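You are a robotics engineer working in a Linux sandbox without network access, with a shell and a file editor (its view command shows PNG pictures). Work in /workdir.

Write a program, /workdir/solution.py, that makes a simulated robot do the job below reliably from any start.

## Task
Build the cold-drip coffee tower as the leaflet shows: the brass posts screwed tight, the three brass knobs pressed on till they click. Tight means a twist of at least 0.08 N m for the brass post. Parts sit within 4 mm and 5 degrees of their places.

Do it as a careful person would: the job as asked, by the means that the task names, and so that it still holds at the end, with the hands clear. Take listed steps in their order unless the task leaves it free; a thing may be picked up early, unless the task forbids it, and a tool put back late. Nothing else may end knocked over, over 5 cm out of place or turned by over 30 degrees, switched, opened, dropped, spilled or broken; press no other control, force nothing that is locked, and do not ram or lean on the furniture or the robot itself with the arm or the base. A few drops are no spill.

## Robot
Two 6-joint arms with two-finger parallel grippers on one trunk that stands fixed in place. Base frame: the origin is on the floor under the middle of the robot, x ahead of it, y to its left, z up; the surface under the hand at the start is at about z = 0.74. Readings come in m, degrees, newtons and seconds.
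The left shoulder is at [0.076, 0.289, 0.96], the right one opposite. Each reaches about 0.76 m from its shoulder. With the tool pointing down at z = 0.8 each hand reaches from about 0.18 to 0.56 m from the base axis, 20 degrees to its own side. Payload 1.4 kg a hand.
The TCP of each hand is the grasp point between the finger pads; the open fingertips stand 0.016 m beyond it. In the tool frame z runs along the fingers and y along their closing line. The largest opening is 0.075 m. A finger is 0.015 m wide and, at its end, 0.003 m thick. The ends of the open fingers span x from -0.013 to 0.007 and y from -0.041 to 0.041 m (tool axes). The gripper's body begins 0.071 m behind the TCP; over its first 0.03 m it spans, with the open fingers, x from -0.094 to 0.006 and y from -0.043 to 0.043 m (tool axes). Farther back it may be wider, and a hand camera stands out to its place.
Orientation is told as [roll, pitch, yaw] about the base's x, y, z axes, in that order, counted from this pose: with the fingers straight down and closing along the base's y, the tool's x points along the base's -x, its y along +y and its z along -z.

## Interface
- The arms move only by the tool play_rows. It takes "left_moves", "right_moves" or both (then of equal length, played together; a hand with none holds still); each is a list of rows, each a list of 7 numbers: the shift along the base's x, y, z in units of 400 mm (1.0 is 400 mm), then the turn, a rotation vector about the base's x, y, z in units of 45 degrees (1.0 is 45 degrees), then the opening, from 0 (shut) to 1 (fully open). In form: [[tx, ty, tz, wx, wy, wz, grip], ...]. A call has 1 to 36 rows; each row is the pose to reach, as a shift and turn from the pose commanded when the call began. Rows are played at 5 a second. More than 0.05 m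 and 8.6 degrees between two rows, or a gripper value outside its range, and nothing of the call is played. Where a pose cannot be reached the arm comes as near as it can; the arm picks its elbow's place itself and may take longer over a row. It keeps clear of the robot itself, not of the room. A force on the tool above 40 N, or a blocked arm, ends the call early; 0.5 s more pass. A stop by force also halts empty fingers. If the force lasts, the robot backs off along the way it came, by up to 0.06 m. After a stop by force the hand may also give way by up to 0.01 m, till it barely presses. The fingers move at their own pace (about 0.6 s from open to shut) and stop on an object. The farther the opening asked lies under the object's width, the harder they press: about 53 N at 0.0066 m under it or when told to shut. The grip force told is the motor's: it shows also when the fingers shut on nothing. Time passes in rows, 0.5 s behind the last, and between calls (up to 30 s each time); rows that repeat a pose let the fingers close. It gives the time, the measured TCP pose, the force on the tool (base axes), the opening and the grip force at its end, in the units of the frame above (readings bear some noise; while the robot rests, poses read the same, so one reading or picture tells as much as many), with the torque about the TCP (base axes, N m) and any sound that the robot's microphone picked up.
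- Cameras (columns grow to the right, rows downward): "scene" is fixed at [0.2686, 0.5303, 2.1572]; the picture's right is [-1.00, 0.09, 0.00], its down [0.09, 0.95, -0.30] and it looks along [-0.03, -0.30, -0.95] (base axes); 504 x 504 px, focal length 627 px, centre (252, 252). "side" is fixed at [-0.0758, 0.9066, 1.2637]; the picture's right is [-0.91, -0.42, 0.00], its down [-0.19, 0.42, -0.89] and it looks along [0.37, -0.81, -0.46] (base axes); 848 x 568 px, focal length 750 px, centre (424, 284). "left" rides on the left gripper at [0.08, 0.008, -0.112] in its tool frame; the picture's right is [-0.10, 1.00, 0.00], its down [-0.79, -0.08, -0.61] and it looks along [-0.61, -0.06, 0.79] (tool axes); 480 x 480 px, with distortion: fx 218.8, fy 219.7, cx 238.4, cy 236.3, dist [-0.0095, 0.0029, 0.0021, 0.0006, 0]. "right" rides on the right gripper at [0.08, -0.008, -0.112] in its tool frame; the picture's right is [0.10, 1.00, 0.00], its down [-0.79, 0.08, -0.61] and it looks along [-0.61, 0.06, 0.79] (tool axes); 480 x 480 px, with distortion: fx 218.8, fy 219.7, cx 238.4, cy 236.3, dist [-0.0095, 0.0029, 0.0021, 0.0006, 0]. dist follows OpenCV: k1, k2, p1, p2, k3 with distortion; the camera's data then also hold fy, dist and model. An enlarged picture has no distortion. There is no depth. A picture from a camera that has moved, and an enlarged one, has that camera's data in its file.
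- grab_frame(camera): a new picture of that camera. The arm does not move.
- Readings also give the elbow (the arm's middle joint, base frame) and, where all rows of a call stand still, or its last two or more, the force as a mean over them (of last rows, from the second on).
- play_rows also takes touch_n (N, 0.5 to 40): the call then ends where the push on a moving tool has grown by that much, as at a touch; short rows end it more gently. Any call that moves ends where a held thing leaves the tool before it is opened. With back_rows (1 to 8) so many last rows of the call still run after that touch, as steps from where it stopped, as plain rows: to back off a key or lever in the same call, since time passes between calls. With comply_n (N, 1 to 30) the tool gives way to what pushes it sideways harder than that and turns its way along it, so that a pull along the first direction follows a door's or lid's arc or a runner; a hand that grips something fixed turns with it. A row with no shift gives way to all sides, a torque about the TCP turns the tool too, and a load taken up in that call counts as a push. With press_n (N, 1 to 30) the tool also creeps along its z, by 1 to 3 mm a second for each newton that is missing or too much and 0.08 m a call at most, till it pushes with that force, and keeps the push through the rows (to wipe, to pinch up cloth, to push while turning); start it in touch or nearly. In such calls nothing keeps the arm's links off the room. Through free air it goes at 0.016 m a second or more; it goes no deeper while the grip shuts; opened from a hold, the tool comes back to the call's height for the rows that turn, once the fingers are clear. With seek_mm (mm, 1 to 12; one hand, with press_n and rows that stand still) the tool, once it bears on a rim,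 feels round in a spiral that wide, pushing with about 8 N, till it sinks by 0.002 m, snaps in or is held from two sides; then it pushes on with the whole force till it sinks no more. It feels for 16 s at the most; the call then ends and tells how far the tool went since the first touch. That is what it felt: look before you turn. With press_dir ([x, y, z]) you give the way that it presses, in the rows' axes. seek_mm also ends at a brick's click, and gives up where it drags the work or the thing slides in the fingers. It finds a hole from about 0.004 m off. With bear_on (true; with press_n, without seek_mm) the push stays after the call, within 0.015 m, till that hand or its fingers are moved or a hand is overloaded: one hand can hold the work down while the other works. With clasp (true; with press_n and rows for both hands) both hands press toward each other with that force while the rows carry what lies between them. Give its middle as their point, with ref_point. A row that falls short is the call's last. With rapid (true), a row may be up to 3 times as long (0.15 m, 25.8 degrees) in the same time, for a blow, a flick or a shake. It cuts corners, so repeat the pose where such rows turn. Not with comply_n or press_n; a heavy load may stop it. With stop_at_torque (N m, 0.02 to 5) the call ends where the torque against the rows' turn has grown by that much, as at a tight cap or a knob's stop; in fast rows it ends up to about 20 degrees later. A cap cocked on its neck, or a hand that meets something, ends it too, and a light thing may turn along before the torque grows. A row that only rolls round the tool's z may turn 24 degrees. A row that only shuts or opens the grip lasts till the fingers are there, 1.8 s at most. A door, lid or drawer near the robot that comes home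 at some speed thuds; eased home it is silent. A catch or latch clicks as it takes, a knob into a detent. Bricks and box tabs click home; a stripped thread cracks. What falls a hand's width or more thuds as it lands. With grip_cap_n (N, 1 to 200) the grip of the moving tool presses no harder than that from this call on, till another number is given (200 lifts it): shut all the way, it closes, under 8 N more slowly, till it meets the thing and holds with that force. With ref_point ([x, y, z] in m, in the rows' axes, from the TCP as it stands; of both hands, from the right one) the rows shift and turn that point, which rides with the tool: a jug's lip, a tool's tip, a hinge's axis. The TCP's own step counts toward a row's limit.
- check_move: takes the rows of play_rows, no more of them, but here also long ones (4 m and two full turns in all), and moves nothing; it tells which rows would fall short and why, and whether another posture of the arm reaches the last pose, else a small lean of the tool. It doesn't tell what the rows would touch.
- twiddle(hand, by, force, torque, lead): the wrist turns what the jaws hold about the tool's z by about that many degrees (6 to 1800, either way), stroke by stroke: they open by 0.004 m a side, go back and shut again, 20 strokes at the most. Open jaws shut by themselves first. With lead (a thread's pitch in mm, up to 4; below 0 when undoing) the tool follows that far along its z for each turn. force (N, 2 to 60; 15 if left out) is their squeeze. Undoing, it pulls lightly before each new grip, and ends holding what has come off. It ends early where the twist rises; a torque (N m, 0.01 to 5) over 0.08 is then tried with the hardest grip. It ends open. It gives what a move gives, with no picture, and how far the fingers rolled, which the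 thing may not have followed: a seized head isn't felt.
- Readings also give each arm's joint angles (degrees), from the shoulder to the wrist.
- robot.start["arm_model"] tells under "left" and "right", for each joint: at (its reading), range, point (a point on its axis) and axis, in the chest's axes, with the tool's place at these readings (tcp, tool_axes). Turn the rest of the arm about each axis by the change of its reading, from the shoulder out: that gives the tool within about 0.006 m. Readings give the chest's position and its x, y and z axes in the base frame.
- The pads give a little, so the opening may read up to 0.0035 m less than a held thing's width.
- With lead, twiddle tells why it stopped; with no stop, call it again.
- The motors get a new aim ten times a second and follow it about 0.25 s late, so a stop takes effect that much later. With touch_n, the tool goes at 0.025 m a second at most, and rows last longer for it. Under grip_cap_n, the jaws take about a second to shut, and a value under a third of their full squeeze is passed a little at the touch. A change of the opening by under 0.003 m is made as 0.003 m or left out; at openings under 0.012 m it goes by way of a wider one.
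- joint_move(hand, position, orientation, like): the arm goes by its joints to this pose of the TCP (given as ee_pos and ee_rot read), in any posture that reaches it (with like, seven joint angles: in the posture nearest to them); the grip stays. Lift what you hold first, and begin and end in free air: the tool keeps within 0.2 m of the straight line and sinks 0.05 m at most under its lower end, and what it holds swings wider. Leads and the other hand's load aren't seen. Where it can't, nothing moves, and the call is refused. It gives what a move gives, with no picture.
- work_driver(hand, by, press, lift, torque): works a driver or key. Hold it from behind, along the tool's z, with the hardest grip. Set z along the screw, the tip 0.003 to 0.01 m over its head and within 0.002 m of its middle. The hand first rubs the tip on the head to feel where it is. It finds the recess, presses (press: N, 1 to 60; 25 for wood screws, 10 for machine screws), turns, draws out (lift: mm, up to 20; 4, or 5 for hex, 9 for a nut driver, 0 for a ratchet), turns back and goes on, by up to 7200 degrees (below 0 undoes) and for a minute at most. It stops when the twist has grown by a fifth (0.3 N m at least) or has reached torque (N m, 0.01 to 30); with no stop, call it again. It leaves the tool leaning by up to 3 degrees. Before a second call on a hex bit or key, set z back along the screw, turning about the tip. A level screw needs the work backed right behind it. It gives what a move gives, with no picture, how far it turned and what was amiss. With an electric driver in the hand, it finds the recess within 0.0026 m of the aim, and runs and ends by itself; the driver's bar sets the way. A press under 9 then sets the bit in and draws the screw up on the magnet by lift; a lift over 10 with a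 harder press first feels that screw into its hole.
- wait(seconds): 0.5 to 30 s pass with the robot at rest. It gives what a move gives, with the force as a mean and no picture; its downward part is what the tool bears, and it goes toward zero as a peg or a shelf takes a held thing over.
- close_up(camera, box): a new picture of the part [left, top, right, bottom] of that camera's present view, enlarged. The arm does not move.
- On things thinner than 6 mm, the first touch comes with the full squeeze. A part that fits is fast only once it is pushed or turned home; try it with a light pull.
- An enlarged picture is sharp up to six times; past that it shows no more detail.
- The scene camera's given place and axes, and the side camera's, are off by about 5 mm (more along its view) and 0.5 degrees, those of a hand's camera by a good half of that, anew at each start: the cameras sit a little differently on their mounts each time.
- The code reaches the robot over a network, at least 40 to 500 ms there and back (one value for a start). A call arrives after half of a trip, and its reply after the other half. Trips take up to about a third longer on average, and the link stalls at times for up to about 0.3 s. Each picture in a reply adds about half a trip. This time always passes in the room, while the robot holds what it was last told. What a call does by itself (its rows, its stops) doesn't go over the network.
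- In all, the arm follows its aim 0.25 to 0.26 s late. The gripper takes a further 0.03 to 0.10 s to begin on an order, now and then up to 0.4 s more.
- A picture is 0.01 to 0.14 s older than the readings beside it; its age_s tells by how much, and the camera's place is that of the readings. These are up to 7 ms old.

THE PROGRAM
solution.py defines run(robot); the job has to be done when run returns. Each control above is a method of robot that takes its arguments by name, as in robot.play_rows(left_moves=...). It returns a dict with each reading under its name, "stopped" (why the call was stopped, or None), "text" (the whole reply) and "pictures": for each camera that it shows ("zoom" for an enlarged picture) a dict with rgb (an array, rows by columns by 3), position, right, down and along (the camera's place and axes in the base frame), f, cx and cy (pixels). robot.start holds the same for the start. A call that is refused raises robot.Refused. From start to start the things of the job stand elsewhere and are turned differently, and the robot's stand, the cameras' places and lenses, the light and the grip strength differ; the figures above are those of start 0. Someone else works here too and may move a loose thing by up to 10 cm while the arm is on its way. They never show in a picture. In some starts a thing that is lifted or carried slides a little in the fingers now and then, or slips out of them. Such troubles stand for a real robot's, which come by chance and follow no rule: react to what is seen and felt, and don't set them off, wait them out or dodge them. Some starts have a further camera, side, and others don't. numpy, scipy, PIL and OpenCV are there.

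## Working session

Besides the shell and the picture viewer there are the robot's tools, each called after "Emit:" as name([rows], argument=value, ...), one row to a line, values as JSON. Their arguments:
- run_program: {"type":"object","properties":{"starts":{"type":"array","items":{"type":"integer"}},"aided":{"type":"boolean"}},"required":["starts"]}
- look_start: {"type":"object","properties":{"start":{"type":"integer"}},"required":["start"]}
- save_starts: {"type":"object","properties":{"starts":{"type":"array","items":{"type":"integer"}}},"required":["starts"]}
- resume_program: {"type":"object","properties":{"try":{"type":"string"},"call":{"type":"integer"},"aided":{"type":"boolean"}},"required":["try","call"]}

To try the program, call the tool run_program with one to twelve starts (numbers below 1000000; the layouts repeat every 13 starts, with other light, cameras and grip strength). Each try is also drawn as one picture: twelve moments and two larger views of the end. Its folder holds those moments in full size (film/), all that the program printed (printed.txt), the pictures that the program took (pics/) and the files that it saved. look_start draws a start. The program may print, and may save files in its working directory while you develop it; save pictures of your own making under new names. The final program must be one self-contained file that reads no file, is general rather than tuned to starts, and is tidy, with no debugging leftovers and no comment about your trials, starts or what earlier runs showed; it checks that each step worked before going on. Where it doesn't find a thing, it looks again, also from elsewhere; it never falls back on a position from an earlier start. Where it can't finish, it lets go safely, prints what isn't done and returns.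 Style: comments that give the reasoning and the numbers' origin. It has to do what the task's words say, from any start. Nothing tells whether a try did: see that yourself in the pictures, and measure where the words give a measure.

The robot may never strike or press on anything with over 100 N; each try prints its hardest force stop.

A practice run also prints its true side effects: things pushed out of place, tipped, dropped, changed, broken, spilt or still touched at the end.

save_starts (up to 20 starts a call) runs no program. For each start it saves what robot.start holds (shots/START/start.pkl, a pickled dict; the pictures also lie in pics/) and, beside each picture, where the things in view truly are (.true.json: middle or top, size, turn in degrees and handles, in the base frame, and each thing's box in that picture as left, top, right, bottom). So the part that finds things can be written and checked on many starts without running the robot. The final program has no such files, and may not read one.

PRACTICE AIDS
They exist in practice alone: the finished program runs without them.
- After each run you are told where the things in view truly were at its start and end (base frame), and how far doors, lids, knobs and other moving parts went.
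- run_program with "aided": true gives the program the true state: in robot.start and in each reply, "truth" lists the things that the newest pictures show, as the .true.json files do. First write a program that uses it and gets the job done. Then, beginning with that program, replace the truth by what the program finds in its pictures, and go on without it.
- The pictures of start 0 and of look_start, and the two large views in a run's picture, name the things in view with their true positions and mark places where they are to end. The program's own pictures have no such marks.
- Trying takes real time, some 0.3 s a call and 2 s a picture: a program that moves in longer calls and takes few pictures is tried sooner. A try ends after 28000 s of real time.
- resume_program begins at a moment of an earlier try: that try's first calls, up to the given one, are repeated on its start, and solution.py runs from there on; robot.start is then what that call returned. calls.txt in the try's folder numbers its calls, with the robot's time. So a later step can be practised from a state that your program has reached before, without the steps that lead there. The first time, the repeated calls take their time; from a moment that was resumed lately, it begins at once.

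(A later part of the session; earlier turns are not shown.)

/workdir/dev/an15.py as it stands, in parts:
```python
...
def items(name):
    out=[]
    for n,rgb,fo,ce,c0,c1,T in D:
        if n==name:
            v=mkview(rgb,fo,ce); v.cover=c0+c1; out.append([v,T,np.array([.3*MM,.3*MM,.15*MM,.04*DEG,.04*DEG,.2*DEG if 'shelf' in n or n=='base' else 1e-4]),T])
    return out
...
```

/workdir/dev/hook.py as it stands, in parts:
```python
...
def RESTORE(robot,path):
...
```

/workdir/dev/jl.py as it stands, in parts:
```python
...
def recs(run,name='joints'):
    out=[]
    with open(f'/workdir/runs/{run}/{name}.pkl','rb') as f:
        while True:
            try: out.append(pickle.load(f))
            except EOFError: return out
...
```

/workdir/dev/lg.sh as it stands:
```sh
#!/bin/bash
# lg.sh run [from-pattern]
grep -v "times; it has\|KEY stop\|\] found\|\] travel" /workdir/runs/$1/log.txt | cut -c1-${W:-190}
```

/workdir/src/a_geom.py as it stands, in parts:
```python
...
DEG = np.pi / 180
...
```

```bash
cd /workdir; W=210 dev/lg.sh 026_start67 | sed -n 1,200p | cut -c1-210 | awk 'NR>18' | head -120
```

```text
[182 305]   tower 0.78 [-0.92 -0.69 -1.45  0.09 -0.06 -0.11]
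[184 308]   gripped F [ 7.   2.9 -0.3] M [-0.05  0.12  0.  ] w 14.4 g 24
[185 312]   stroke 140 lag [ 0.29  2.12 -1.62  1.45  0.14  0.86] F [-1.4 -4.6  0.5] M [-0.01  0.19  0.07] w 14.1 g 30
[189 317]   tower 0.78 [ 0.07 -1.41 -1.04  0.05 -0.06 -0.13]
[191 319]   gripped F [7.9 3.2 0.2] M [-0.01  0.12  0.02] w 15.4 g 0
[192 324]   stroke 280 lag [ 0.26  1.64 -0.69  0.75  0.59  0.45] F [-6.2 -6.6  0.4] M [-0.02 -0.17  0.08] w 14.1 g 29
[196 329]   tower 0.79 [-0.11 -0.11 -1.21  0.03 -0.08 -0.05]
[200 334]   gripped F [-7.4 -1.7  0.2] M [-0.03 -0.13 -0.03] w 14.1 g 31
[201 339]   stroke 420 lag [ 0.2   2.16 -1.61  1.52  0.16  1.34] F [-4.6 -6.7  0.4] M [-0.12  0.22  0.04] w 14.1 g 31
[205 344]   tower 0.79 [-0.05 -0.12 -1.13  0.02 -0.11  0.02]
[208 348]   gripped F [5.5 1.3 0. ] M [ 0.02  0.06 -0.02] w 15.4 g 0
[209 352]   stroke 560 lag [ 0.09  1.72 -0.91  0.93  0.    0.78] F [-7.6 -8.4  1.4] M [-0.03  0.14  0.05] w 14.4 g 30
[213 358]   tower 0.79 [-0.07  0.03 -1.06  0.02 -0.1   0.01]
[215 360]   gripped F [-0.3  0.2  0.5] M [-0.05  0.05 -0.02] w 14.4 g 30
[216 365]   stroke 700 lag [ 0.2   2.4  -2.1   1.99  0.28  1.35] F [-4.7 -6.3  0.6] M [-0.1   0.14  0.08] w 14.4 g 30
[220 370]   tower 0.78 [ 0.48  0.2  -1.38  0.06 -0.1   0.01]
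[223 374]   gripped F [-2.8 -0.9  0.6] M [-0.03 -0.08 -0.01] w 14.1 g 31
[224 378]   stroke 840 lag [ 0.17  2.04 -1.46  1.41  0.1   1.11] F [-6.  -7.3  0.6] M [-0.08  0.17  0.07] w 14.1 g 31
[228 384]   tower 0.79 [-0.06  0.18 -1.23  0.05 -0.1  -0.02]
[230 387]   gripped F [-4.2 -0.1  0.3] M [ 0.06 -0.11 -0.02] w 14.1 g 30
[231 391]   stroke 980 lag [ 0.18  2.32 -1.95  1.8   0.22  1.39] F [-5.2 -6.9  0.8] M [-0.12  0.16  0.06] w 14.1 g 30
[235 396]   tower 0.78 [-0.13  0.16 -1.16  0.07 -0.1   0.01]
[237 399]   gripped F [-6.5 -1.4 -0.5] M [ 0.02 -0.06 -0.04] w 14.4 g 30
[238 400]   stroke 1009 lag [ 0.21 -0.57  0.85 -0.37  1.02  0.69] F [4.8 3.  2.1] M [-0.1  -0.05  0.08] w 14.4 g 30
[239 402]   stroke 1039 lag [ 0.28 -0.25  0.44  0.11  0.75  0.68] F [7.  3.3 0.6] M [-0.19  0.12  0.08] w 14.4 g 30
[240 404]   stroke 1068 lag [ 0.27  1.5  -0.46  1.04  0.41  0.57] F [-5.6 -3.9  2.7] M [-0.02 -0.23  0.09] w 14.4 g 30
[241 405]   stroke 1098 lag [ 0.28  1.65 -0.72  1.11  0.31  0.93] F [-5.9 -6.1  2.2] M [-0.11 -0.21  0.05] w 14.4 g 30
[242 406]   stroke 1120 lag [ 0.08  2.14 -1.55  1.47  0.06  1.2 ] F [-5.2 -6.4  2.1] M [-0.15  0.22  0.08] w 14.4 g 30
[246 412]   tower 0.78 [ 0.11 -0.51 -1.35  0.06 -0.1  -0.05]
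[248 415]   gripped F [-6.7 -1.7  0.4] M [-0.02 -0.1  -0.02] w 14.4 g 29
[249 416]   stroke 1149 lag [ 0.16 -0.4   0.59 -0.06  0.82  0.23] F [5.9 3.8 0.6] M [-0.15  0.1   0.06] w 14.4 g 29
[250 418]   stroke 1179 lag [ 0.35 -0.41  0.7  -0.18  0.83  0.61] F [-0.1  0.   1.1] M [-0.14 -0.05  0.08] w 14.4 g 29
[251 419]   stroke 1208 lag [ 0.25  1.36 -0.16  0.73  0.61  0.44] F [-5.  -5.   1.2] M [ 0.1  -0.22  0.1 ] w 14.4 g 29
[252 421]   stroke 1238 lag [ 0.21  1.65 -0.6   0.83  0.43  0.52] F [-5.1 -5.8  1.7] M [-0.01  0.05  0.09] w 14.4 g 29
[253 422]   stroke 1260 lag [ 0.24  2.02 -1.28  1.22  0.36  0.94] F [-6.8 -8.3  2. ] M [0.04 0.09 0.06] w 14.4 g 29
[257 428]   tower 0.78 [ 0.05  0.01 -1.31  0.06 -0.11 -0.03]
[261 432]   gripped F [-4.6 -1.1 -0.3] M [ 0.02 -0.03  0.01] w 14.1 g 31
[262 434]   stroke 1289 lag [ 0.17 -0.52  0.71  0.02  0.81  0.25] F [6.1 2.8 1.4] M [-0.21  0.08  0.08] w 14.1 g 31
[263 436]   stroke 1319 lag [ 0.22 -0.52  0.81  0.01  0.58  0.37] F [1.2 0.  1.5] M [-0.12  0.04  0.11] w 14.1 g 30
[264 437]   stroke 1348 lag [ 0.26  1.51 -0.7   1.61  0.31  0.55] F [-3.9 -3.3  2.2] M [-0.17  0.05  0.08] w 14.1 g 31
[265 438]   stroke 1378 lag [ 0.2   1.6  -0.75  1.3  -0.02  0.81] F [-6.  -6.2  1.7] M [0.06 0.01 0.14] w 14.1 g 31
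[266 440]   stroke 1400 lag [ 0.26  1.83 -1.04  1.09 -0.01  0.95] F [-6.1 -7.2  0.8] M [-0.13 -0.03  0.07] w 14.1 g 30
[268 442]   proof lag [ 0.    2.35 -2.24  2.14  0.1   1.32] F [-4.5 -5.2  0.3] M [-0.2   0.27  0.06] w 14.1 g 55
[272 448]   tower 0.79 [ 0.02  0.24 -1.24  0.05 -0.09  0.04]
[274 451]   gripped F [3.2 2.3 0.7] M [ 0.02 -0.01  0.01] w 14.1 g 30
[275 452]   stroke 1429 lag [ 0.27 -0.71  1.09 -0.58  1.09  1.  ] F [5.9 2.3 1.4] M [-0.14  0.07  0.17] w 14.1 g 30
[277 455]   proof lag [ 0.32 -0.76  1.1  -0.54  1.11  1.05] F [5.5 1.6 1.2] M [-0.06 -0.02  0.12] w 14.1 g 56
[281 460]   tower 0.78 [-0.08  0.23 -1.26  0.05 -0.1  -0.  ]
[283 463]   gripped F [-4.7 -2.1 -0.6] M [ 0.12 -0.22 -0.1 ] w 14.1 g 30
[284 465]   stroke 1459 lag [ 0.25 -0.6   0.8   0.02  1.31  1.62] F [7.1 1.1 2.1] M [ 0.03 -0.01  0.26] w 14.1 g 29
[286 467]   proof lag [ 0.44 -0.62  0.87 -0.7   1.17  1.67] F [ 2.4 -0.1  1.2] M [0.04 0.06 0.38] w 14.1 g 55
[291 472]   tower 0.51 [-1.52  4.44  0.08  0.03 -0.11  0.52] close 0.57 [ 0.01  0.01 -0.08]
[291 472] INSPECT brass post 0.69 [ 0.85 -6.2  -1.09  0.05 -0.04 -0.  ]
[291 472] !! SETBACK Trouble('the brass post does not get fast')
[299 495]   tower 0.57 [ 3.06  1.38 -0.9   0.08  0.04 -0.52] close 0.61 [-0.07 -0.3  -0.67]
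[299 495] INSPECT brass post 0.62 [-2.   -1.18  2.15  2.05  0.61 -0.  ]
[299 495] TIGHTEN left 29.999999999999996 140.0
[302 504]   tower 0.76 [-0.67 -7.94 -0.81  0.13  0.07 -6.05]
[309 511]   tower 0.78 [-3.49 -0.74 -1.11  0.25  0.11 -0.38]
[312 514]   gripped F [ 1.6 -3.8 -0.3] M [0.08 0.02 0.06] w 14.4 g 24
[313 519]   stroke 140 lag [-0.27  1.01 -0.08  1.27 -0.47 -1.5 ] F [-8.1  2.5 -0.3] M [ 0.02 -0.03  0.28] w 14.1 g 30
[315 522]   proof lag [-0.06  1.7  -0.95  1.54 -0.43 -1.5 ] F [-9.2  3.3  0.6] M [ 0.   -0.11  0.35] w 13.8 g 55
[320 526]   tower 0.60 [ 4.18  0.89 -2.25  0.49  0.29 -3.26] close 0.14 [0.21 0.48 0.48]
[320 526] INSPECT brass post 0.16 [ 1.5   0.66  3.86 -0.78  0.75 -0.  ]
[320 526] !! SETBACK Lost('the brass post is not seen in the tower')
[393 599] PICK brass post left cost 0.27 tilt 22 [384.91 188.4  754.  ] lean 0 
[396 637] locate brass post 0.71 [ 1.85 -1.98 -1.04  0.07 -0.   -0.  ] []
[407 647]   settle 22.147535053028008
[407 647] !! SETBACK Trouble('the fingers do not get round the brass post')
[408 649] PICK brass post left cost 0.27 tilt 22 [386.76 186.42 752.96] lean 0 
[411 661] locate brass post 0.71 [ 0.05  0.79 -0.39  0.09 -0.01  0.  ] []
[422 671]   settle 22.705723909419955
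[422 671] !! SETBACK Trouble('the fingers do not get round the brass post')
[423 673] PICK brass post left cost 0.27 tilt 22 [386.81 187.2  752.56] lean 0 
[426 684] locate brass post 0.7 [ 0.43 -0.03  0.16  0.12 -0.02 -0.  ] []
[437 695]   settle 23.84235492065027
[437 695] !! SETBACK Trouble('the fingers do not get round the brass post')
[438 697] PICK brass post left cost 0.27 tilt 22 [387.24 187.18 752.73] lean 0 
[441 709] locate brass post 0.71 [-0.08  0.25 -0.03  0.11 -0.02 -0.  ] []
[452 720]   settle 19.148758043994494
[452 720] !! SETBACK Trouble('the fingers do not get round the brass post')
[453 722] PICK brass post left cost 0.27 tilt 22 [387.16 187.43 752.69] lean 0 
[456 734] locate brass post 0.71 [-0.03 -0.39 -0.02  0.1  -0.01  0.  ] []
[467 744]   settle 21.608935000059933
[467 744] !! SETBACK Trouble('the fingers do not get round the brass post')
[468 747] PICK brass post left cost 0.27 tilt 22 [387.13 187.04 752.67] lean 0 
[471 758] locate brass post 0.71 [-0.11  0.26  0.05  0.12 -0.01  0.  ] []
[482 769]   settle 23.974683033428782
[482 769] !! SETBACK Trouble('the fingers do not get round the brass post')
[482 769] Traceback (most recent call last):
  File "solution.py", line 2105, in run
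    try: (job.build if ck else job.work)()
         ~~~~~~~~~~~~~~~~~~~~~~~~~~~~~~~^^
  File "solution.py", line 2007, in work
    self.build()
    ~~~~~~~~~~^^
  File "solution.py", line 2013, in build
    self.persist(lambda: self.fit_part(kind, at))
    ~~~~~~~~~~~~^^^^^^^^^^^^^^^^^^^^^^^^^^^^^^^^^
  File "solution.py", line 2000, in persist
    raise trouble
  File "solution.py", line 1994, in persist
    return step()
  File "solution.py", line 2013, in <lambda>
    self.persist(lambda: self.fit_part(kind, at))
                         ~~~~~~~~~~~~~^^^^^^^^^^
  File "solution.py", line 1948, in fit_part
    if not self.sits(self.bring(kind, at), at):
                     ~~~~~~~~~~^^^^^^^^^^
  File "solution.py", line 1920, in bring
    poses = self.pick(part)
  File "solution.py", line 1670, in pick
    self.grip(arm, part.T @ grasp, part, handling.grip)
    ~~~~~~~~~^^^^^^^^^^^^^^^^^^^^^^^^^^^^^^^^^^^^^^^^^^
  File "solution.py", line 1648, in grip
    raise Trouble(f"the fingers do not get round the {part.kind.name}")
<run_path>.Trouble: the fingers do not get round the brass post
```

```bash
cd /workdir; cat dev/lg.sh; cat dev/mont.py; cat dev/jl.py; cat dev/lib.py
```

```text
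#!/bin/bash
# lg.sh run [from-pattern]
grep -v "times; it has\|KEY stop\|\] found\|\] travel" /workdir/runs/$1/log.txt | cut -c1-${W:-190}
import sys,cv2,numpy as np
# mont.py cols size files...
cols,size=int(sys.argv[1]),int(sys.argv[2]); ims=[]
for f in sys.argv[3:]:
    im=cv2.imread(f); s=size/max(im.shape[:2]); im=cv2.resize(im,None,fx=s,fy=s,interpolation=cv2.INTER_AREA if s<1 else cv2.INTER_CUBIC)[:size,:size]
    ims.append(np.pad(im,((0,size-im.shape[0]),(0,size-im.shape[1]),(0,0))))
ims+=[ims[0]*0]*(-len(ims)%cols)
cv2.imwrite('/workdir/pics/a.png',np.vstack([np.hstack(ims[i:i+cols]) for i in range(0,len(ims),cols)]))
exec(open('/workdir/dev/lib.py').read())
def recs(run,name='joints'):
    out=[]
    with open(f'/workdir/runs/{run}/{name}.pkl','rb') as f:
        while True:
            try: out.append(pickle.load(f))
            except EOFError: return out
if __name__=='__main__' and len(sys.argv)>2:
    R={r[0]:r for r in recs(sys.argv[1],'rec')}; last=None
    for n,side,cmd,q,play in recs(sys.argv[1]):
        if int(sys.argv[2])<=n<=int(sys.argv[3]): print(n,'q',q/DEG,'dq',(q-last)/DEG if last is not None else '','lag',(cmd-q)/DEG,'F',R[n][3][side+'_wrist_force'])
        last=q
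import glob as _g
for _f in sorted(_g.glob('/workdir/src/[a-z]_*.py'))+['/workdir/dev/hook.py']: exec(compile(open(_f).read(),_f,'exec'))
NAMES={'tower base':'base','glass carafe':'carafe','grounds cup':'cup','drip screen':'screen','blue water tank':'tank','tank lid':'lid','brass knob':'knob'}
def tpose(t):
    n=NAMES.get(t['name'],t['name']); T=upright((*t['centre'][:2],t['foot_top_z'][0]),(t['yaw']+90)*DEG)
    if n=='base' or 'shelf' in n: T=T@pose((-.015,0,0))
    return n,T
def mkview(rgb,focal,centre):
    return View(dict(rgb=rgb,f=focal[0],fy=focal[1],cx=centre[0]+.5,cy=centre[1]+.5,right=[1,0,0],down=[0,1,0],along=[0,0,1],position=[0,0,0]))
def fit_dims(make,par,items,rounds=4,spans=(1.2,.8,.5),free=None):
    """items: [view,T,leeway,prior]; par in mm"""
    names=free or list(par)
    for rd in range(rounds):
        A=np.eye(len(names))/2.**2; g=np.zeros(len(names)); S=make(**par); qs=[]
        for it in items:
            v,T,lee,prior=it[:4]
            f=v.refine(S,T,lee,spans=spans,prior=prior); it[1]=T=f.T; qs.append(f.score)
            P,W,u,n=v.edges(S,T); eye=inv(T)[:3,3]; P0=S.edges(eye)[0]
            idx=np.linalg.norm(P[:,None]-P0[None],axis=2).argmin(1)
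            sc=v.focal[0]*MM/apply(T,P)[:,2]; sp=np.maximum(spans[0]*sc,1.5); r,st=v.nearest_edges(u,n,sp)
            w=W*st**2/(4*((.15*sc)**2+.16))/(1+(2*r/sp)**2)**2
            Jp=np.stack([((v.pixels(apply(T@nudge(e*1e-5),P))-u)*n).sum(1)/1e-5 for e in np.eye(6)],1); cols=[]
            for k in names:
                P1=make(**dict(par,**{k:par[k]+1e-4})).edges(eye)[0]
                cols.append(((v.pixels(apply(T,P1[idx]))-u)*n).sum(1)/1e-4 if len(P1)==len(P0) else 0*r)
            Js=np.stack(cols,1); Pi=np.diag(1/np.array(lee)**2)
            Hi=np.linalg.inv(Jp.T@(Jp*w[:,None])+Pi); C=Js.T@(Jp*w[:,None])
            A+=Js.T@(Js*w[:,None])-C@Hi@C.T; g+=Js.T@(w*r)-C@Hi@(Jp.T@(w*r)-Pi@offset(prior,T))
        for k,x in zip(names,np.linalg.solve(A,g)): par[k]+=float(x)
    print({k:round(par[k],2) for k in names},'q',round(np.mean(qs),3),'sd',np.sqrt(np.diag(np.linalg.inv(A))))
    return par
import json
def loadpic(p):
    d=json.load(open(p+'.json')); d['rgb']=cv2.imread(p+'.png')[:,:,::-1].copy(); return d
def truth(n):
    out={}
    for m in (n%13,n%13+13):
        for f in _g.glob(f'/workdir/shots/{m}/pics/*.true.json'):
            t=json.load(open(f)); t=t if isinstance(t,list) else t['things']
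            for x in t:
                k,T=tpose(x)
                if k in SHAPES: out[(k,*np.round(T[:2,3],2))]=(k,T)
    res=[]
    for k,T in out.values():
        if not any(k==k2 and apart(T,T2)<.01 for k2,T2 in res): res.append((k,T))
    return res
def tiles(n):
    d=_g.glob(f'/workdir/runs/01[23]_start{n}')[0]
    return View(loadpic(d+'/pics/003_scene')),[View(loadpic(f[:-4])) for f in sorted(_g.glob(d+'/pics/0*_zoom.png'))[:8]]
def callpics(run):
    """call number -> picture dict"""
    import json
    calls=[int(l.split()[0]) for l in open(f'/workdir/runs/{run}/calls.txt') if 'close_up' in l]
    fs=sorted(_g.glob(f'/workdir/runs/{run}/pics/*_zoom.json'),key=lambda f:int(os.path.basename(f).split('_')[0]))
    assert len(calls)==len(fs),(len(calls),len(fs))
    def load(n):
        f=fs[calls.index(n)]; d=json.load(open(f)); d['rgb']=cv2.imread(f[:-4]+'png')[:,:,::-1].copy(); return View(d)
    return load
```

```bash
cd /workdir; grep -E '^\[(39[0-9]|40[0-8]) ' runs/026_start67/log.txt | cut -c1-170; python3 dev/jl.py 026_start67 396 407; ls runs/026_start67/dbg | tr '\n' ' '; cd runs/026_start67/dbg; python3 /workdir/dev/mont.py 4 390 0290.jpg 0291*.jpg 0299*.jpg 0302.jpg 0320*.jpg 0396.jpg 0411.jpg
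```

```text
[392 592] travel right [  94.73 -496.96  990.  ] gap 30.0 slack 8.554520577816369
[393 599] found black post [315.91 159.72 799.  ] lean 0 yaw 0 [(1.18, True)]
[393 599] found pale shelf [552.63 363.76 745.  ] lean 0 yaw 0 [(0.99, True)]
[393 599] found brass post [384.91 188.4  810.  ] lean 0 yaw 0 [(0.95, True)]
[393 599] found dark shelf [562.44 194.75 745.  ] lean 0 yaw 0 [(0.94, True)]
[393 599] found knob [309.54 -82.59 750.  ] lean 0 yaw 0 [(0.93, False)]
[393 599] found knob [595.44 -63.   750.  ] lean 0 yaw 0 [(0.92, False)]
[393 599] found brass post [407.5  235.11 810.  ] lean 0 yaw 0 [(0.9, True)]
[393 599] found screen [ 355.63 -198.49  750.5 ] lean 0 yaw 0 [(0.84, True)]
[393 599] found lid [ 517.77 -380.31  755.  ] lean 0 yaw 0 [(0.82, True)]
[393 599] found black post [361.89 255.29 799.  ] lean 0 yaw 0 [(0.82, False)]
[393 599] found black post [339.54 208.78 799.  ] lean 0 yaw 0 [(0.82, False)]
[393 599] found knob [ 299.97 -233.87  750.  ] lean 0 yaw 0 [(0.79, True)]
[393 599] found carafe [ 352.35 -352.93  774.5 ] lean 0 yaw 0 [(0.77, True)]
[393 599] found cup [ 488.06 -201.62  764.  ] lean 0 yaw 0 [(0.69, True)]
[393 599] found tank [ 587.19 -247.03  779.  ] lean 0 yaw 0 [(0.53, False)]
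[393 599] found brass post [580.3   70.38 747.42] lean 90 yaw 48 [(0.41, True)]
[393 599] PICK brass post left cost 0.27 tilt 22 [384.91 188.4  754.  ] lean 0 
[393 599] travel left [380.29 190.08 898.7 ] gap 30.0 slack 53.19704836329627
[396 637] locate brass post 0.71 [ 1.85 -1.98 -1.04  0.07 -0.   -0.  ] []
[407 647]   settle 22.147535053028008
[407 647] !! SETBACK Trouble('the fingers do not get round the brass post')
[408 649] PICK brass post left cost 0.27 tilt 22 [386.76 186.42 752.96] lean 0 
[408 649] travel left [382.14 188.1  897.66] gap 30.0 slack 53.55934412506152
398 q [ 24.93   6.12 119.13  28.12  96.49   3.1 ] dq [-0.18  0.16 -1.06  2.2  -0.11  0.  ] lag [-2.87 -4.67  0.97  4.65 -5.46 -0.04] F [-3.9, 1.8, -0.7]
399 q [ 25.11   6.06 119.79  26.72  96.6    3.1 ] dq [ 0.19 -0.06  0.66 -1.4   0.11 -0.  ] lag [-3.04 -5.45  2.37  4.07 -5.61 -0.49] F [3.8, -1.6, 0.6]
400 q [ 24.9    6.1  118.91  28.31  96.4    3.1 ] dq [-0.21  0.04 -0.88  1.59 -0.2  -0.  ] lag [-2.84 -4.6   0.88  4.78 -5.34  0.  ] F [-2.0, -0.1, -0.9]
401 q [ 24.9   13.6  127.37  11.38  96.4    2.5 ] dq [ -0.01   7.5    8.46 -16.93   0.    -0.6 ] lag [-3.19 -5.32  3.25  3.54 -5.64 -0.64] F [1.0, -0.7, 1.4]
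402 q [ 25.08  13.37 127.82  11.63  96.51   3.6 ] dq [ 0.18 -0.23  0.45  0.25  0.11  1.1 ] lag [-2.96 -6.59  3.14  4.14 -5.37 -0.19] F [4.6, -2.1, -1.3]
403 q [ 25.03  13.29 128.08  11.49  96.39   3.2 ] dq [-0.05 -0.08  0.26 -0.14 -0.13 -0.39] lag [-2.97 -6.53  2.95  4.18 -5.33 -0.57] F [2.9, -1.3, -0.8]
404 q [ 24.92  13.4  125.91  14.51  96.29   3.4 ] dq [-0.11  0.11 -2.17  3.02 -0.09  0.2 ] lag [-2.94 -5.39  2.17  4.44 -5.15 -0.2 ] F [-2.6, 1.7, 0.1]
405 q [ 25.16  13.31 127.91  11.2   96.72   3.7 ] dq [ 0.25 -0.09  2.   -3.31  0.42  0.29] lag [-3.   -6.6   3.46  3.31 -5.35 -0.29] F [2.1, -1.2, 0.1]
406 q [ 25.17  13.25 127.96  11.29  96.62   3.5 ] dq [ 0.   -0.06  0.05  0.09 -0.1  -0.2 ] lag [-3.1  -6.55  3.1   4.38 -5.57 -0.82] F [3.0, -1.4, -0.7]
407 q [ 25.11  13.2  128.05  11.33  96.59   3.4 ] dq [-0.06 -0.05  0.09  0.04 -0.02 -0.09] lag [-3.13 -6.69  3.15  4.35 -5.53 -0.73] F [2.6, -2.0, -0.8]
0146.jpg 0146.pkl 0157.jpg 0157.pkl 0160.jpg 0160.pkl 0161.jpg 0161.pkl 0165.jpg 0165.pkl 0166.jpg 0166.pkl 0173.jpg 0173.pkl 0173b.jpg 0173b.pkl 0176.jpg 0176.pkl 0182.jpg 0182.pkl 0189.jpg 0189.pkl 0196.jpg 0196.pkl 0205.jpg 0205.pkl 0213.jpg 0213.pkl 0220.jpg 0220.pkl 0228.jpg 0228.pkl 0235.jpg 0235.pkl 0246.jpg 0246.pkl 0257.jpg 0257.pkl 0272.jpg 0272.pkl 0281.jpg 0281.pkl 0291.jpg 0291.pkl 0291b.jpg 0291b.pkl 0299.jpg 0299.pkl 0299b.jpg 0299b.pkl 0302.jpg 0302.pkl 0309.jpg 0309.pkl 0320.jpg 0320.pkl 0320b.jpg 0320b.pkl 0396.jpg 0396.pkl 0411.jpg 0411.pkl 0426.jpg 0426.pkl 0441.jpg 0441.pkl 0456.jpg 0456.pkl 0471.jpg 0471.pkl [ WARN:0@0.009] global loadsave.cpp:275 findDecoder imread_('0290.jpg'): can't open/read file: check file path/integrity
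Traceback (most recent call last):
  File "/workdir/dev/mont.py", line 5, in <module>
    im=cv2.imread(f); s=size/max(im.shape[:2]); im=cv2.resize(im,None,fx=s,fy=s,interpolation=cv2.INTER_AREA if s<1 else cv2.INTER_CUBIC)[:size,:size]
                                 ^^^^^^^^
AttributeError: 'NoneType' object has no attribute 'shape'
```

View /workdir/pics/a.png

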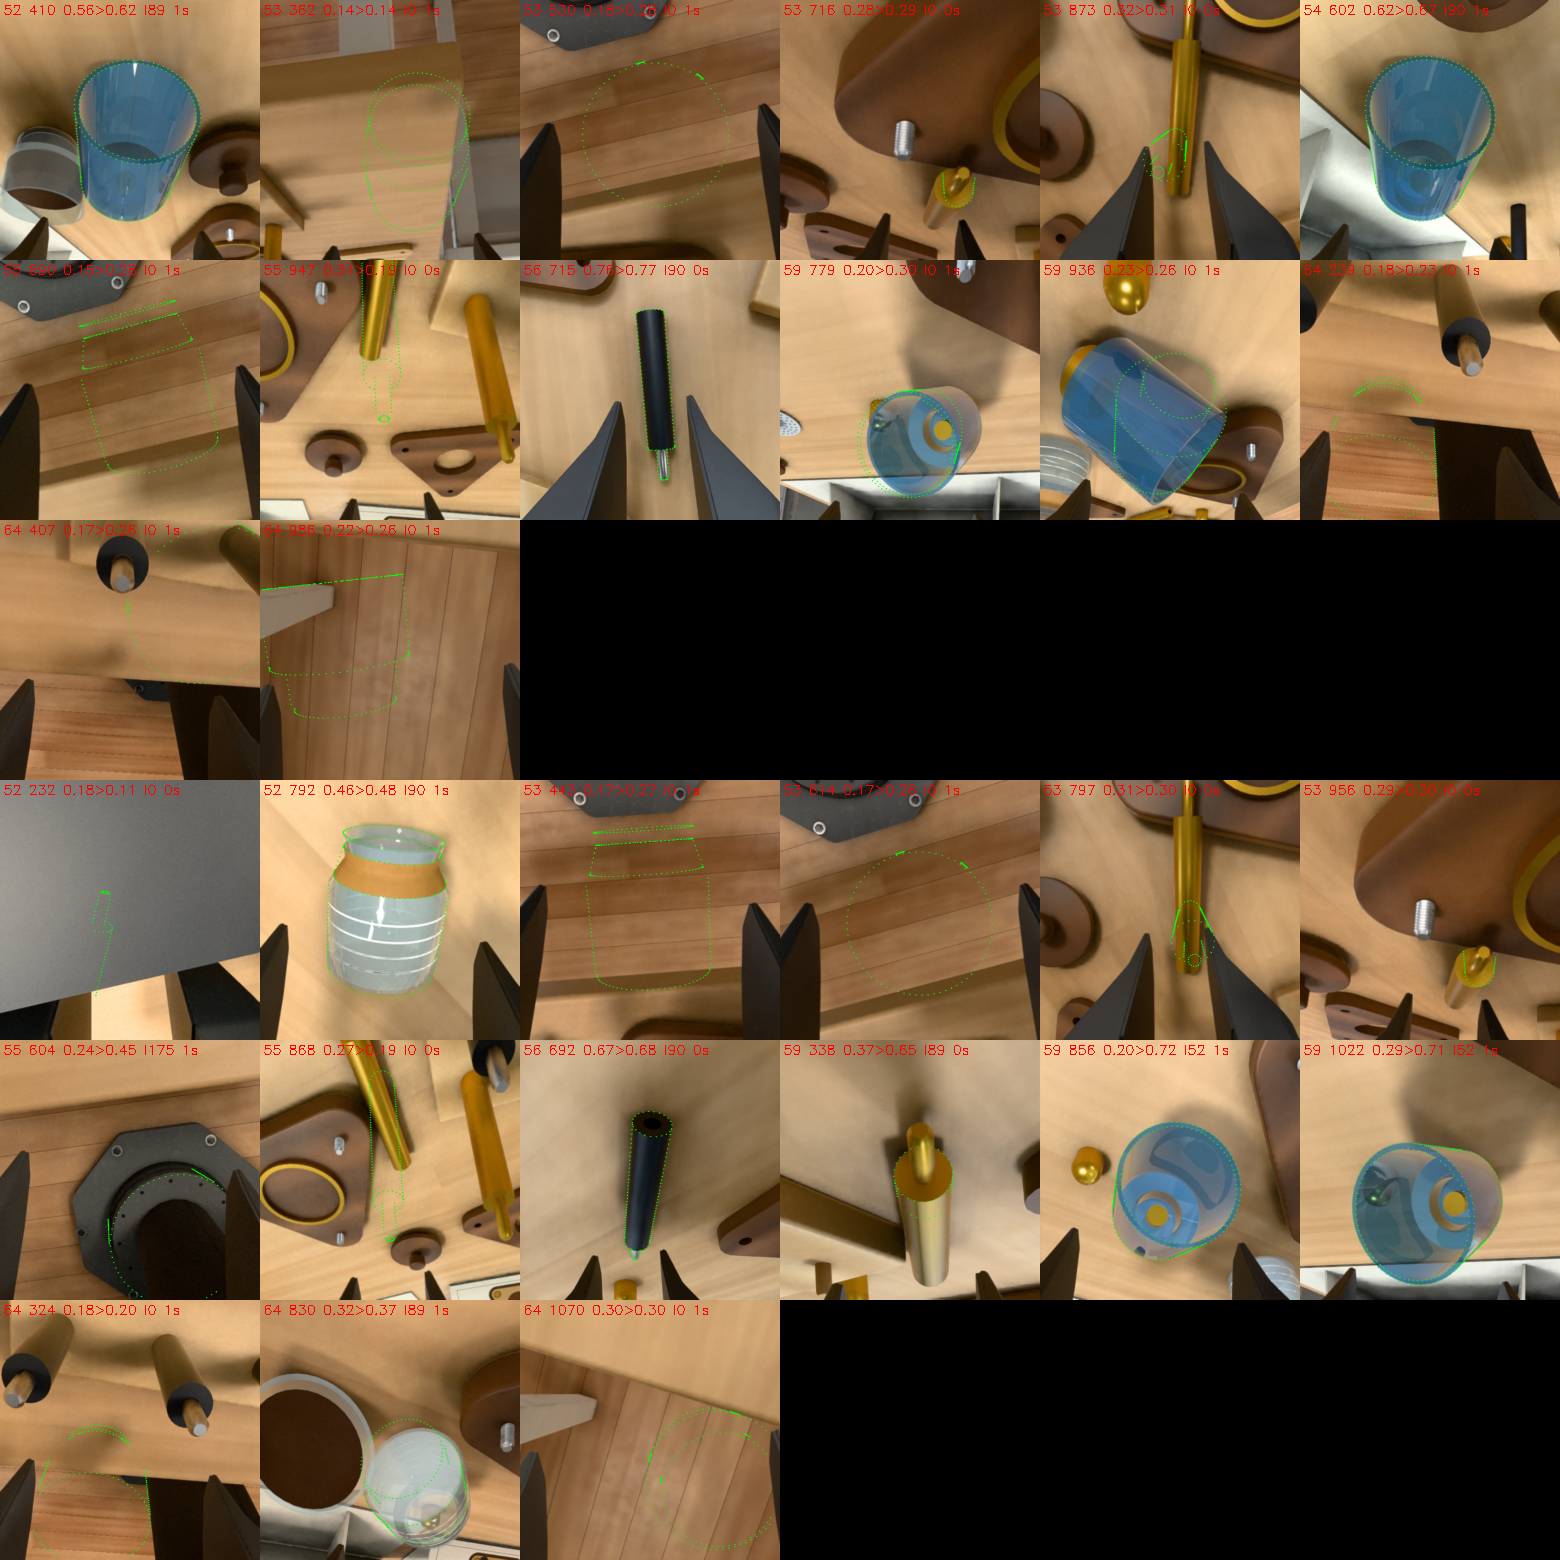

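```bash
cd /workdir; cat > dev/an60.py <<'EOF'
exec(open('/workdir/dev/jl.py').read().split("if __name__")[0])
# calls at which the lag jumps to a lasting large value
for d in sorted(_g.glob(f'/workdir/runs/{sys.argv[1]}*')):
    run=os.path.basename(d); bad={'left':0,'right':0}; out=[]
    for n,side,cmd,q,play in recs(run):
        l=(cmd-q)/DEG; big=abs(l[0])>1.3 or abs(l[4])>3 or abs(l[1])>4.5
        bad[side]=bad[side]+1 if big else 0
        if bad[side]==1: first=(n,side,l.round(1))
        if bad[side]==8: out.append(first)
    print(run,out)
EOF
python3 dev/an60.py 026; python3 dev/an60.py 024; python3 dev/jl.py 026_start67 312 345 | cut -c1-170; sed -n 312,330p runs/026_start67/calls.txt | cut -c1-200
```

```text
026_start65 []
026_start66 []
026_start67 [(322, 'left', array([-73. , -28.9,  30.4,  10.8,  13.8,  37. ]))]
026_start68 []
026_start69 []
026_start70 []
026_start71 []
026_start72 []
026_start73 []
026_start74 []
026_start75 []
026_start76 []
024_start52 []
024_start53 []
024_start54 []
024_start55 []
024_start56 []
024_start58 []
024_start59 []
024_start60 []
024_start61 [(1033, 'right', array([ 0.1,  4.5,  1.9,  3.8, -0.1,  0.5]))]
024_start62 []
024_start63 []
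024_start64 []
312 q [ 42.02  59.66  45.68  63.2  118.9   76.8 ] dq [-0.1  -0.   -0.09  0.01 -0.   -0.  ] lag [ 0.1   0.    0.09 -0.01  0.    0.  ] F [1.6, -3.8, -0.3]
313 q [ 32.04  57.69  50.08  57.98  63.22 -68.1 ] dq [  -9.98   -1.97    4.4    -5.21  -55.68 -144.91] lag [-0.27  1.01 -0.08  1.27 -0.47 -1.5 ] F [-8.1, 2.5, -0.3]
314 q [ 32.02  57.72  50.    57.98  63.19 -68.2 ] dq [-0.02  0.03 -0.08  0.   -0.02 -0.1 ] lag [-0.25  0.99  0.    1.27 -0.44 -1.4 ] F [-1.3, -1.3, 1.3]
315 q [ 32.13  59.65  46.27  61.4   62.79 -71.6 ] dq [ 0.11  1.94 -3.72  3.41 -0.41 -3.4 ] lag [-0.06  1.7  -0.95  1.54 -0.43 -1.5 ] F [-9.2, 3.3, 0.6]
316 q [ 32.16  60.06  45.92  61.55  62.81 -71.59] dq [ 0.03  0.41 -0.36  0.15  0.02  0.01] lag [-0.03 -0.41  0.36 -0.15 -0.02 -0.01] F [3.6, -2.6, -0.3]
317 q [ 32.12  65.27  20.91  74.94  62.79 -71.69] dq [ -0.04   5.21 -25.01  13.39  -0.02  -0.1 ] lag [0.04 0.59 0.33 6.48 0.02 0.1 ] F [-5.5, 3.9, -2.3]
321 q [ 32.07  60.91  29.32  72.62  62.71 -71.5 ] dq [-0.05 -4.36  8.41 -2.32 -0.08  0.2 ] lag [ 0.11  1.06 -8.08 10.89  0.15 -0.07] F [10.0, -5.6, 1.2]
322 q [-13.32  21.52  77.8   64.89  77.31 -42.4 ] dq [-45.39 -39.4   48.48  -7.73  14.6   29.09] lag [-73.01 -28.9   30.41  10.79  13.76  36.98] F [4.6, 0.9, 1.0]
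332 q [ 7.4   6.94 89.84 75.59 95.2   4.4 ] dq [ 20.72 -14.58  12.03  10.7   17.9   46.8 ] lag [-4.18 -2.82 -0.06  3.99 -4.87 -2.46] F [-3.0, 0.6, -2.6]
345 q [-27.7  -12.73  91.59  67.21  97.5    2.2 ] dq [-35.1  -19.67   1.75  -8.38   2.3   -2.2 ] lag [-8.99 -0.3  -4.27  4.77 -8.92 -4.86] F [2.8, -1.0, 2.3]
312 514.3 s play_rows
313 519.0 s play_rows
314 520.4 s play_rows
315 521.5 s play_rows
316 522.9 s play_rows
317 524.9 s play_rows
318 526.2 s wait
319 526.4 s close_up
320 527.2 s close_up
321 530.0 s play_rows
322 535.5 s play_rows
323 540.8 s play_rows
324 541.0 s close_up
325 541.3 s close_up
326 541.6 s close_up
327 541.9 s close_up
328 542.2 s close_up
329 542.5 s close_up
330 542.8 s close_up
```

```bash
cd /workdir; python3 - <<'EOF'
exec(open('/workdir/dev/jl.py').read().split("if __name__")[0])
R={r[0]:r for r in recs('026_start67','rec')}
for n in (316,317,321,322,323,332):
    _,k,kw,r=R[n]; print(n,k,{a:(np.array(b).shape,np.array(b)[-1].round(3)) if 'moves' in a else b for a,b in kw.items()}); print('   ',{a:b for a,b in r.items() if a.startswith('left') or not a.startswith(('right','chest'))})
print(np.array(R[317][2]['left_moves']).round(3)); print(np.array(R[321][2]['left_moves']).round(3))
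print(R[322][2].keys())
j=RESTORE(None,_g.glob('runs/026_start67/ck01*')[0]); print(j.arms[0].limits/DEG)
EOF
grep -E '^\[3(1[5-9]|2[0-9]|3[0-3]) ' runs/026_start67/log.txt | cut -c1-170; ls runs/026_start67 | head -30; head -c 1500 runs/026_start67/printed.txt
```

```text
316 play_rows {'left_moves': ((1, 7), array([ 0.01, -0.01,  0.03, -0.02, -0.03,  0.03,  0.4 ]))}
    {'stopped': None, 'time': 522.9, 'left_ee_pos': [0.4959, -0.0199, 0.8436], 'left_ee_rot': [4.2, -29.4, -107.9], 'left_wrist_force': [3.6, -2.6, -0.3], 'left_moment': [-0.02, 0.03, 0.01], 'left_width': 0.0298, 'left_grip_force': 0.0, 'left_joint angles': [32.2, 60.1, 0.0, 45.9, 61.5, 62.8, -71.6], 'left_elbow': [0.271, 0.1679, 1.092], "left joints allow a turn about the tool's z of": [40.0, -30.0]}
317 play_rows {'left_moves': ((6, 7), array([-0.01,  0.  ,  0.14,  0.01,  0.02, -0.  ,  0.4 ]))}
    {'stopped': None, 'time': 524.9, 'left_ee_pos': [0.518, -0.0334, 0.914], 'left_ee_rot': [11.6, -30.8, -111.7], 'left_wrist_force': [-5.5, 3.9, -2.3], 'left_moment': [-0.4, -0.61, -0.03], 'left_width': 0.0298, 'left_grip_force': 0.1, 'left_joint angles': [32.1, 65.3, 0.0, 20.9, 74.9, 62.8, -71.7], 'left_elbow': [0.2798, 0.162, 1.07], "left joints allow a turn about the tool's z of": [40.0, 0.0]}
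321 play_rows {'left_moves': ((7, 7), array([-0.01,  0.01,  0.08, -0.02, -0.03,  0.  ,  0.4 ]))}
    {'stopped': None, 'time': 530.0, 'left_ee_pos': [0.5084, -0.0271, 0.9129], 'left_ee_rot': [9.4, -30.6, -110.3], 'left_wrist_force': [10.0, -5.6, 1.2], 'left_moment': [0.02, 0.04, 0.05], 'left_width': 0.0298, 'left_grip_force': 0.1, 'left_joint angles': [32.1, 60.9, 0.0, 29.3, 72.6, 62.7, -71.5], 'left_elbow': [0.2721, 0.167, 1.0882], "left joints allow a turn about the tool's z of": [40.0, 0.0]}
322 play_rows {'left_moves': ((23, 7), array([-0.15,  1.04,  0.16,  0.17,  0.26,  1.7 ,  0.4 ]))}
    {'stopped': None, 'time': 535.5, 'left_ee_pos': [0.454, 0.3855, 0.9826], 'left_ee_rot': [1.6, -20.1, -31.1], 'left_wrist_force': [4.6, 0.9, 1.0], 'left_moment': [-0.01, -0.05, -0.03], 'left_width': 0.0298, 'left_grip_force': 0.1, 'left_joint angles': [-13.3, 21.5, 0.0, 77.8, 64.9, 77.3, -42.4], 'left_elbow': [0.1741, 0.327, 1.206], "left joints allow a turn about the tool's z of": [70.0, -170.0]}
323 play_rows {'left_moves': ((23, 7), array([-0.91,  0.27, -0.02, -0.08,  0.41,  2.42,  0.4 ]))}
    {'stopped': None, 'time': 540.8, 'left_ee_pos': [0.088, 0.4997, 0.9779], 'left_ee_rot': [5.1, -4.6, 77.9], 'left_wrist_force': [0.7, 1.9, 0.7], 'left_moment': [0.0, 0.03, -0.05], 'left_width': 0.0298, 'left_grip_force': 0.0, 'left_joint angles': [-77.7, -10.1, 0.0, 113.8, 71.8, 95.2, 0.2], 'left_elbow': [0.0542, 0.274, 1.2199], "left joints allow a turn about the tool's z of": [130.0, -120.0]}
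332 play_rows {'left_moves': ((19, 7), array([ 0.66, -0.56,  0.08,  0.03, -0.08, -1.83,  1.  ]))}
    {'stopped': None, 'time': 547.9, 'left_ee_pos': [0.3497, 0.2742, 1.0091], 'left_ee_rot': [4.6, -8.0, -3.0], 'left_wrist_force': [-3.0, 0.6, -2.6], 'left_moment': [0.0, -0.03, -0.01], 'left_width': 0.0746, 'left_grip_force': 0.1, 'left_joint angles': [7.4, 7.0, 0.0, 89.9, 75.6, 95.2, 4.4], 'left_elbow': [0.1118, 0.2932, 1.2222], "left joints allow a turn about the tool's z of": [130.0, -120.0]}
[[ 0.   -0.    0.03  0.    0.   -0.    0.4 ]
 [-0.   -0.    0.06  0.    0.   -0.    0.4 ]
 [-0.    0.    0.06  0.01  0.02 -0.    0.4 ]
 [-0.    0.    0.09  0.01  0.02 -0.    0.4 ]
 [-0.    0.    0.11  0.01  0.02 -0.    0.4 ]
 [-0.01  0.    0.14  0.01  0.02 -0.    0.4 ]]
[[ 0.02 -0.01 -0.08  0.    0.    0.    0.4 ]
 [ 0.02 -0.01 -0.01 -0.02 -0.04  0.    0.4 ]
 [ 0.01 -0.01  0.01 -0.02 -0.04  0.    0.4 ]
 [ 0.01 -0.01  0.03 -0.02 -0.04  0.    0.4 ]
 [ 0.   -0.    0.05 -0.02 -0.04  0.    0.4 ]
 [-0.01  0.    0.07 -0.02 -0.03  0.    0.4 ]
 [-0.01  0.01  0.08 -0.02 -0.03  0.    0.4 ]]
dict_keys(['left_moves'])
[[-148.  -88.    2.  -88.    2. -118.]
 [ 173.  118.  175.   88.  178.  118.]]
[315 522]   proof lag [-0.06  1.7  -0.95  1.54 -0.43 -1.5 ] F [-9.2  3.3  0.6] M [ 0.   -0.11  0.35] w 13.8 g 55
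[320 526]   tower 0.60 [ 4.18  0.89 -2.25  0.49  0.29 -3.26] close 0.14 [0.21 0.48 0.48]
[320 526] INSPECT brass post 0.16 [ 1.5   0.66  3.86 -0.78  0.75 -0.  ]
[320 526] !! SETBACK Lost('the brass post is not seen in the tower')
[321 530] travel left [ 94.73 496.96 990.  ] gap 30.0 slack 12.743671117441112
[331 541] travel left [ 339.89  292.29 1020.  ] gap 30.0 slack 8.858717088409037
calls.txt
cams0.pkl
cams1.pkl
ck01_142.pkl
dbg
film
film.png
first.pkl
joints.pkl
log.txt
pics
printed.txt
rec.pkl
solution.py
FAILED at 1 Trouble('the fingers do not get round the brass post')
```

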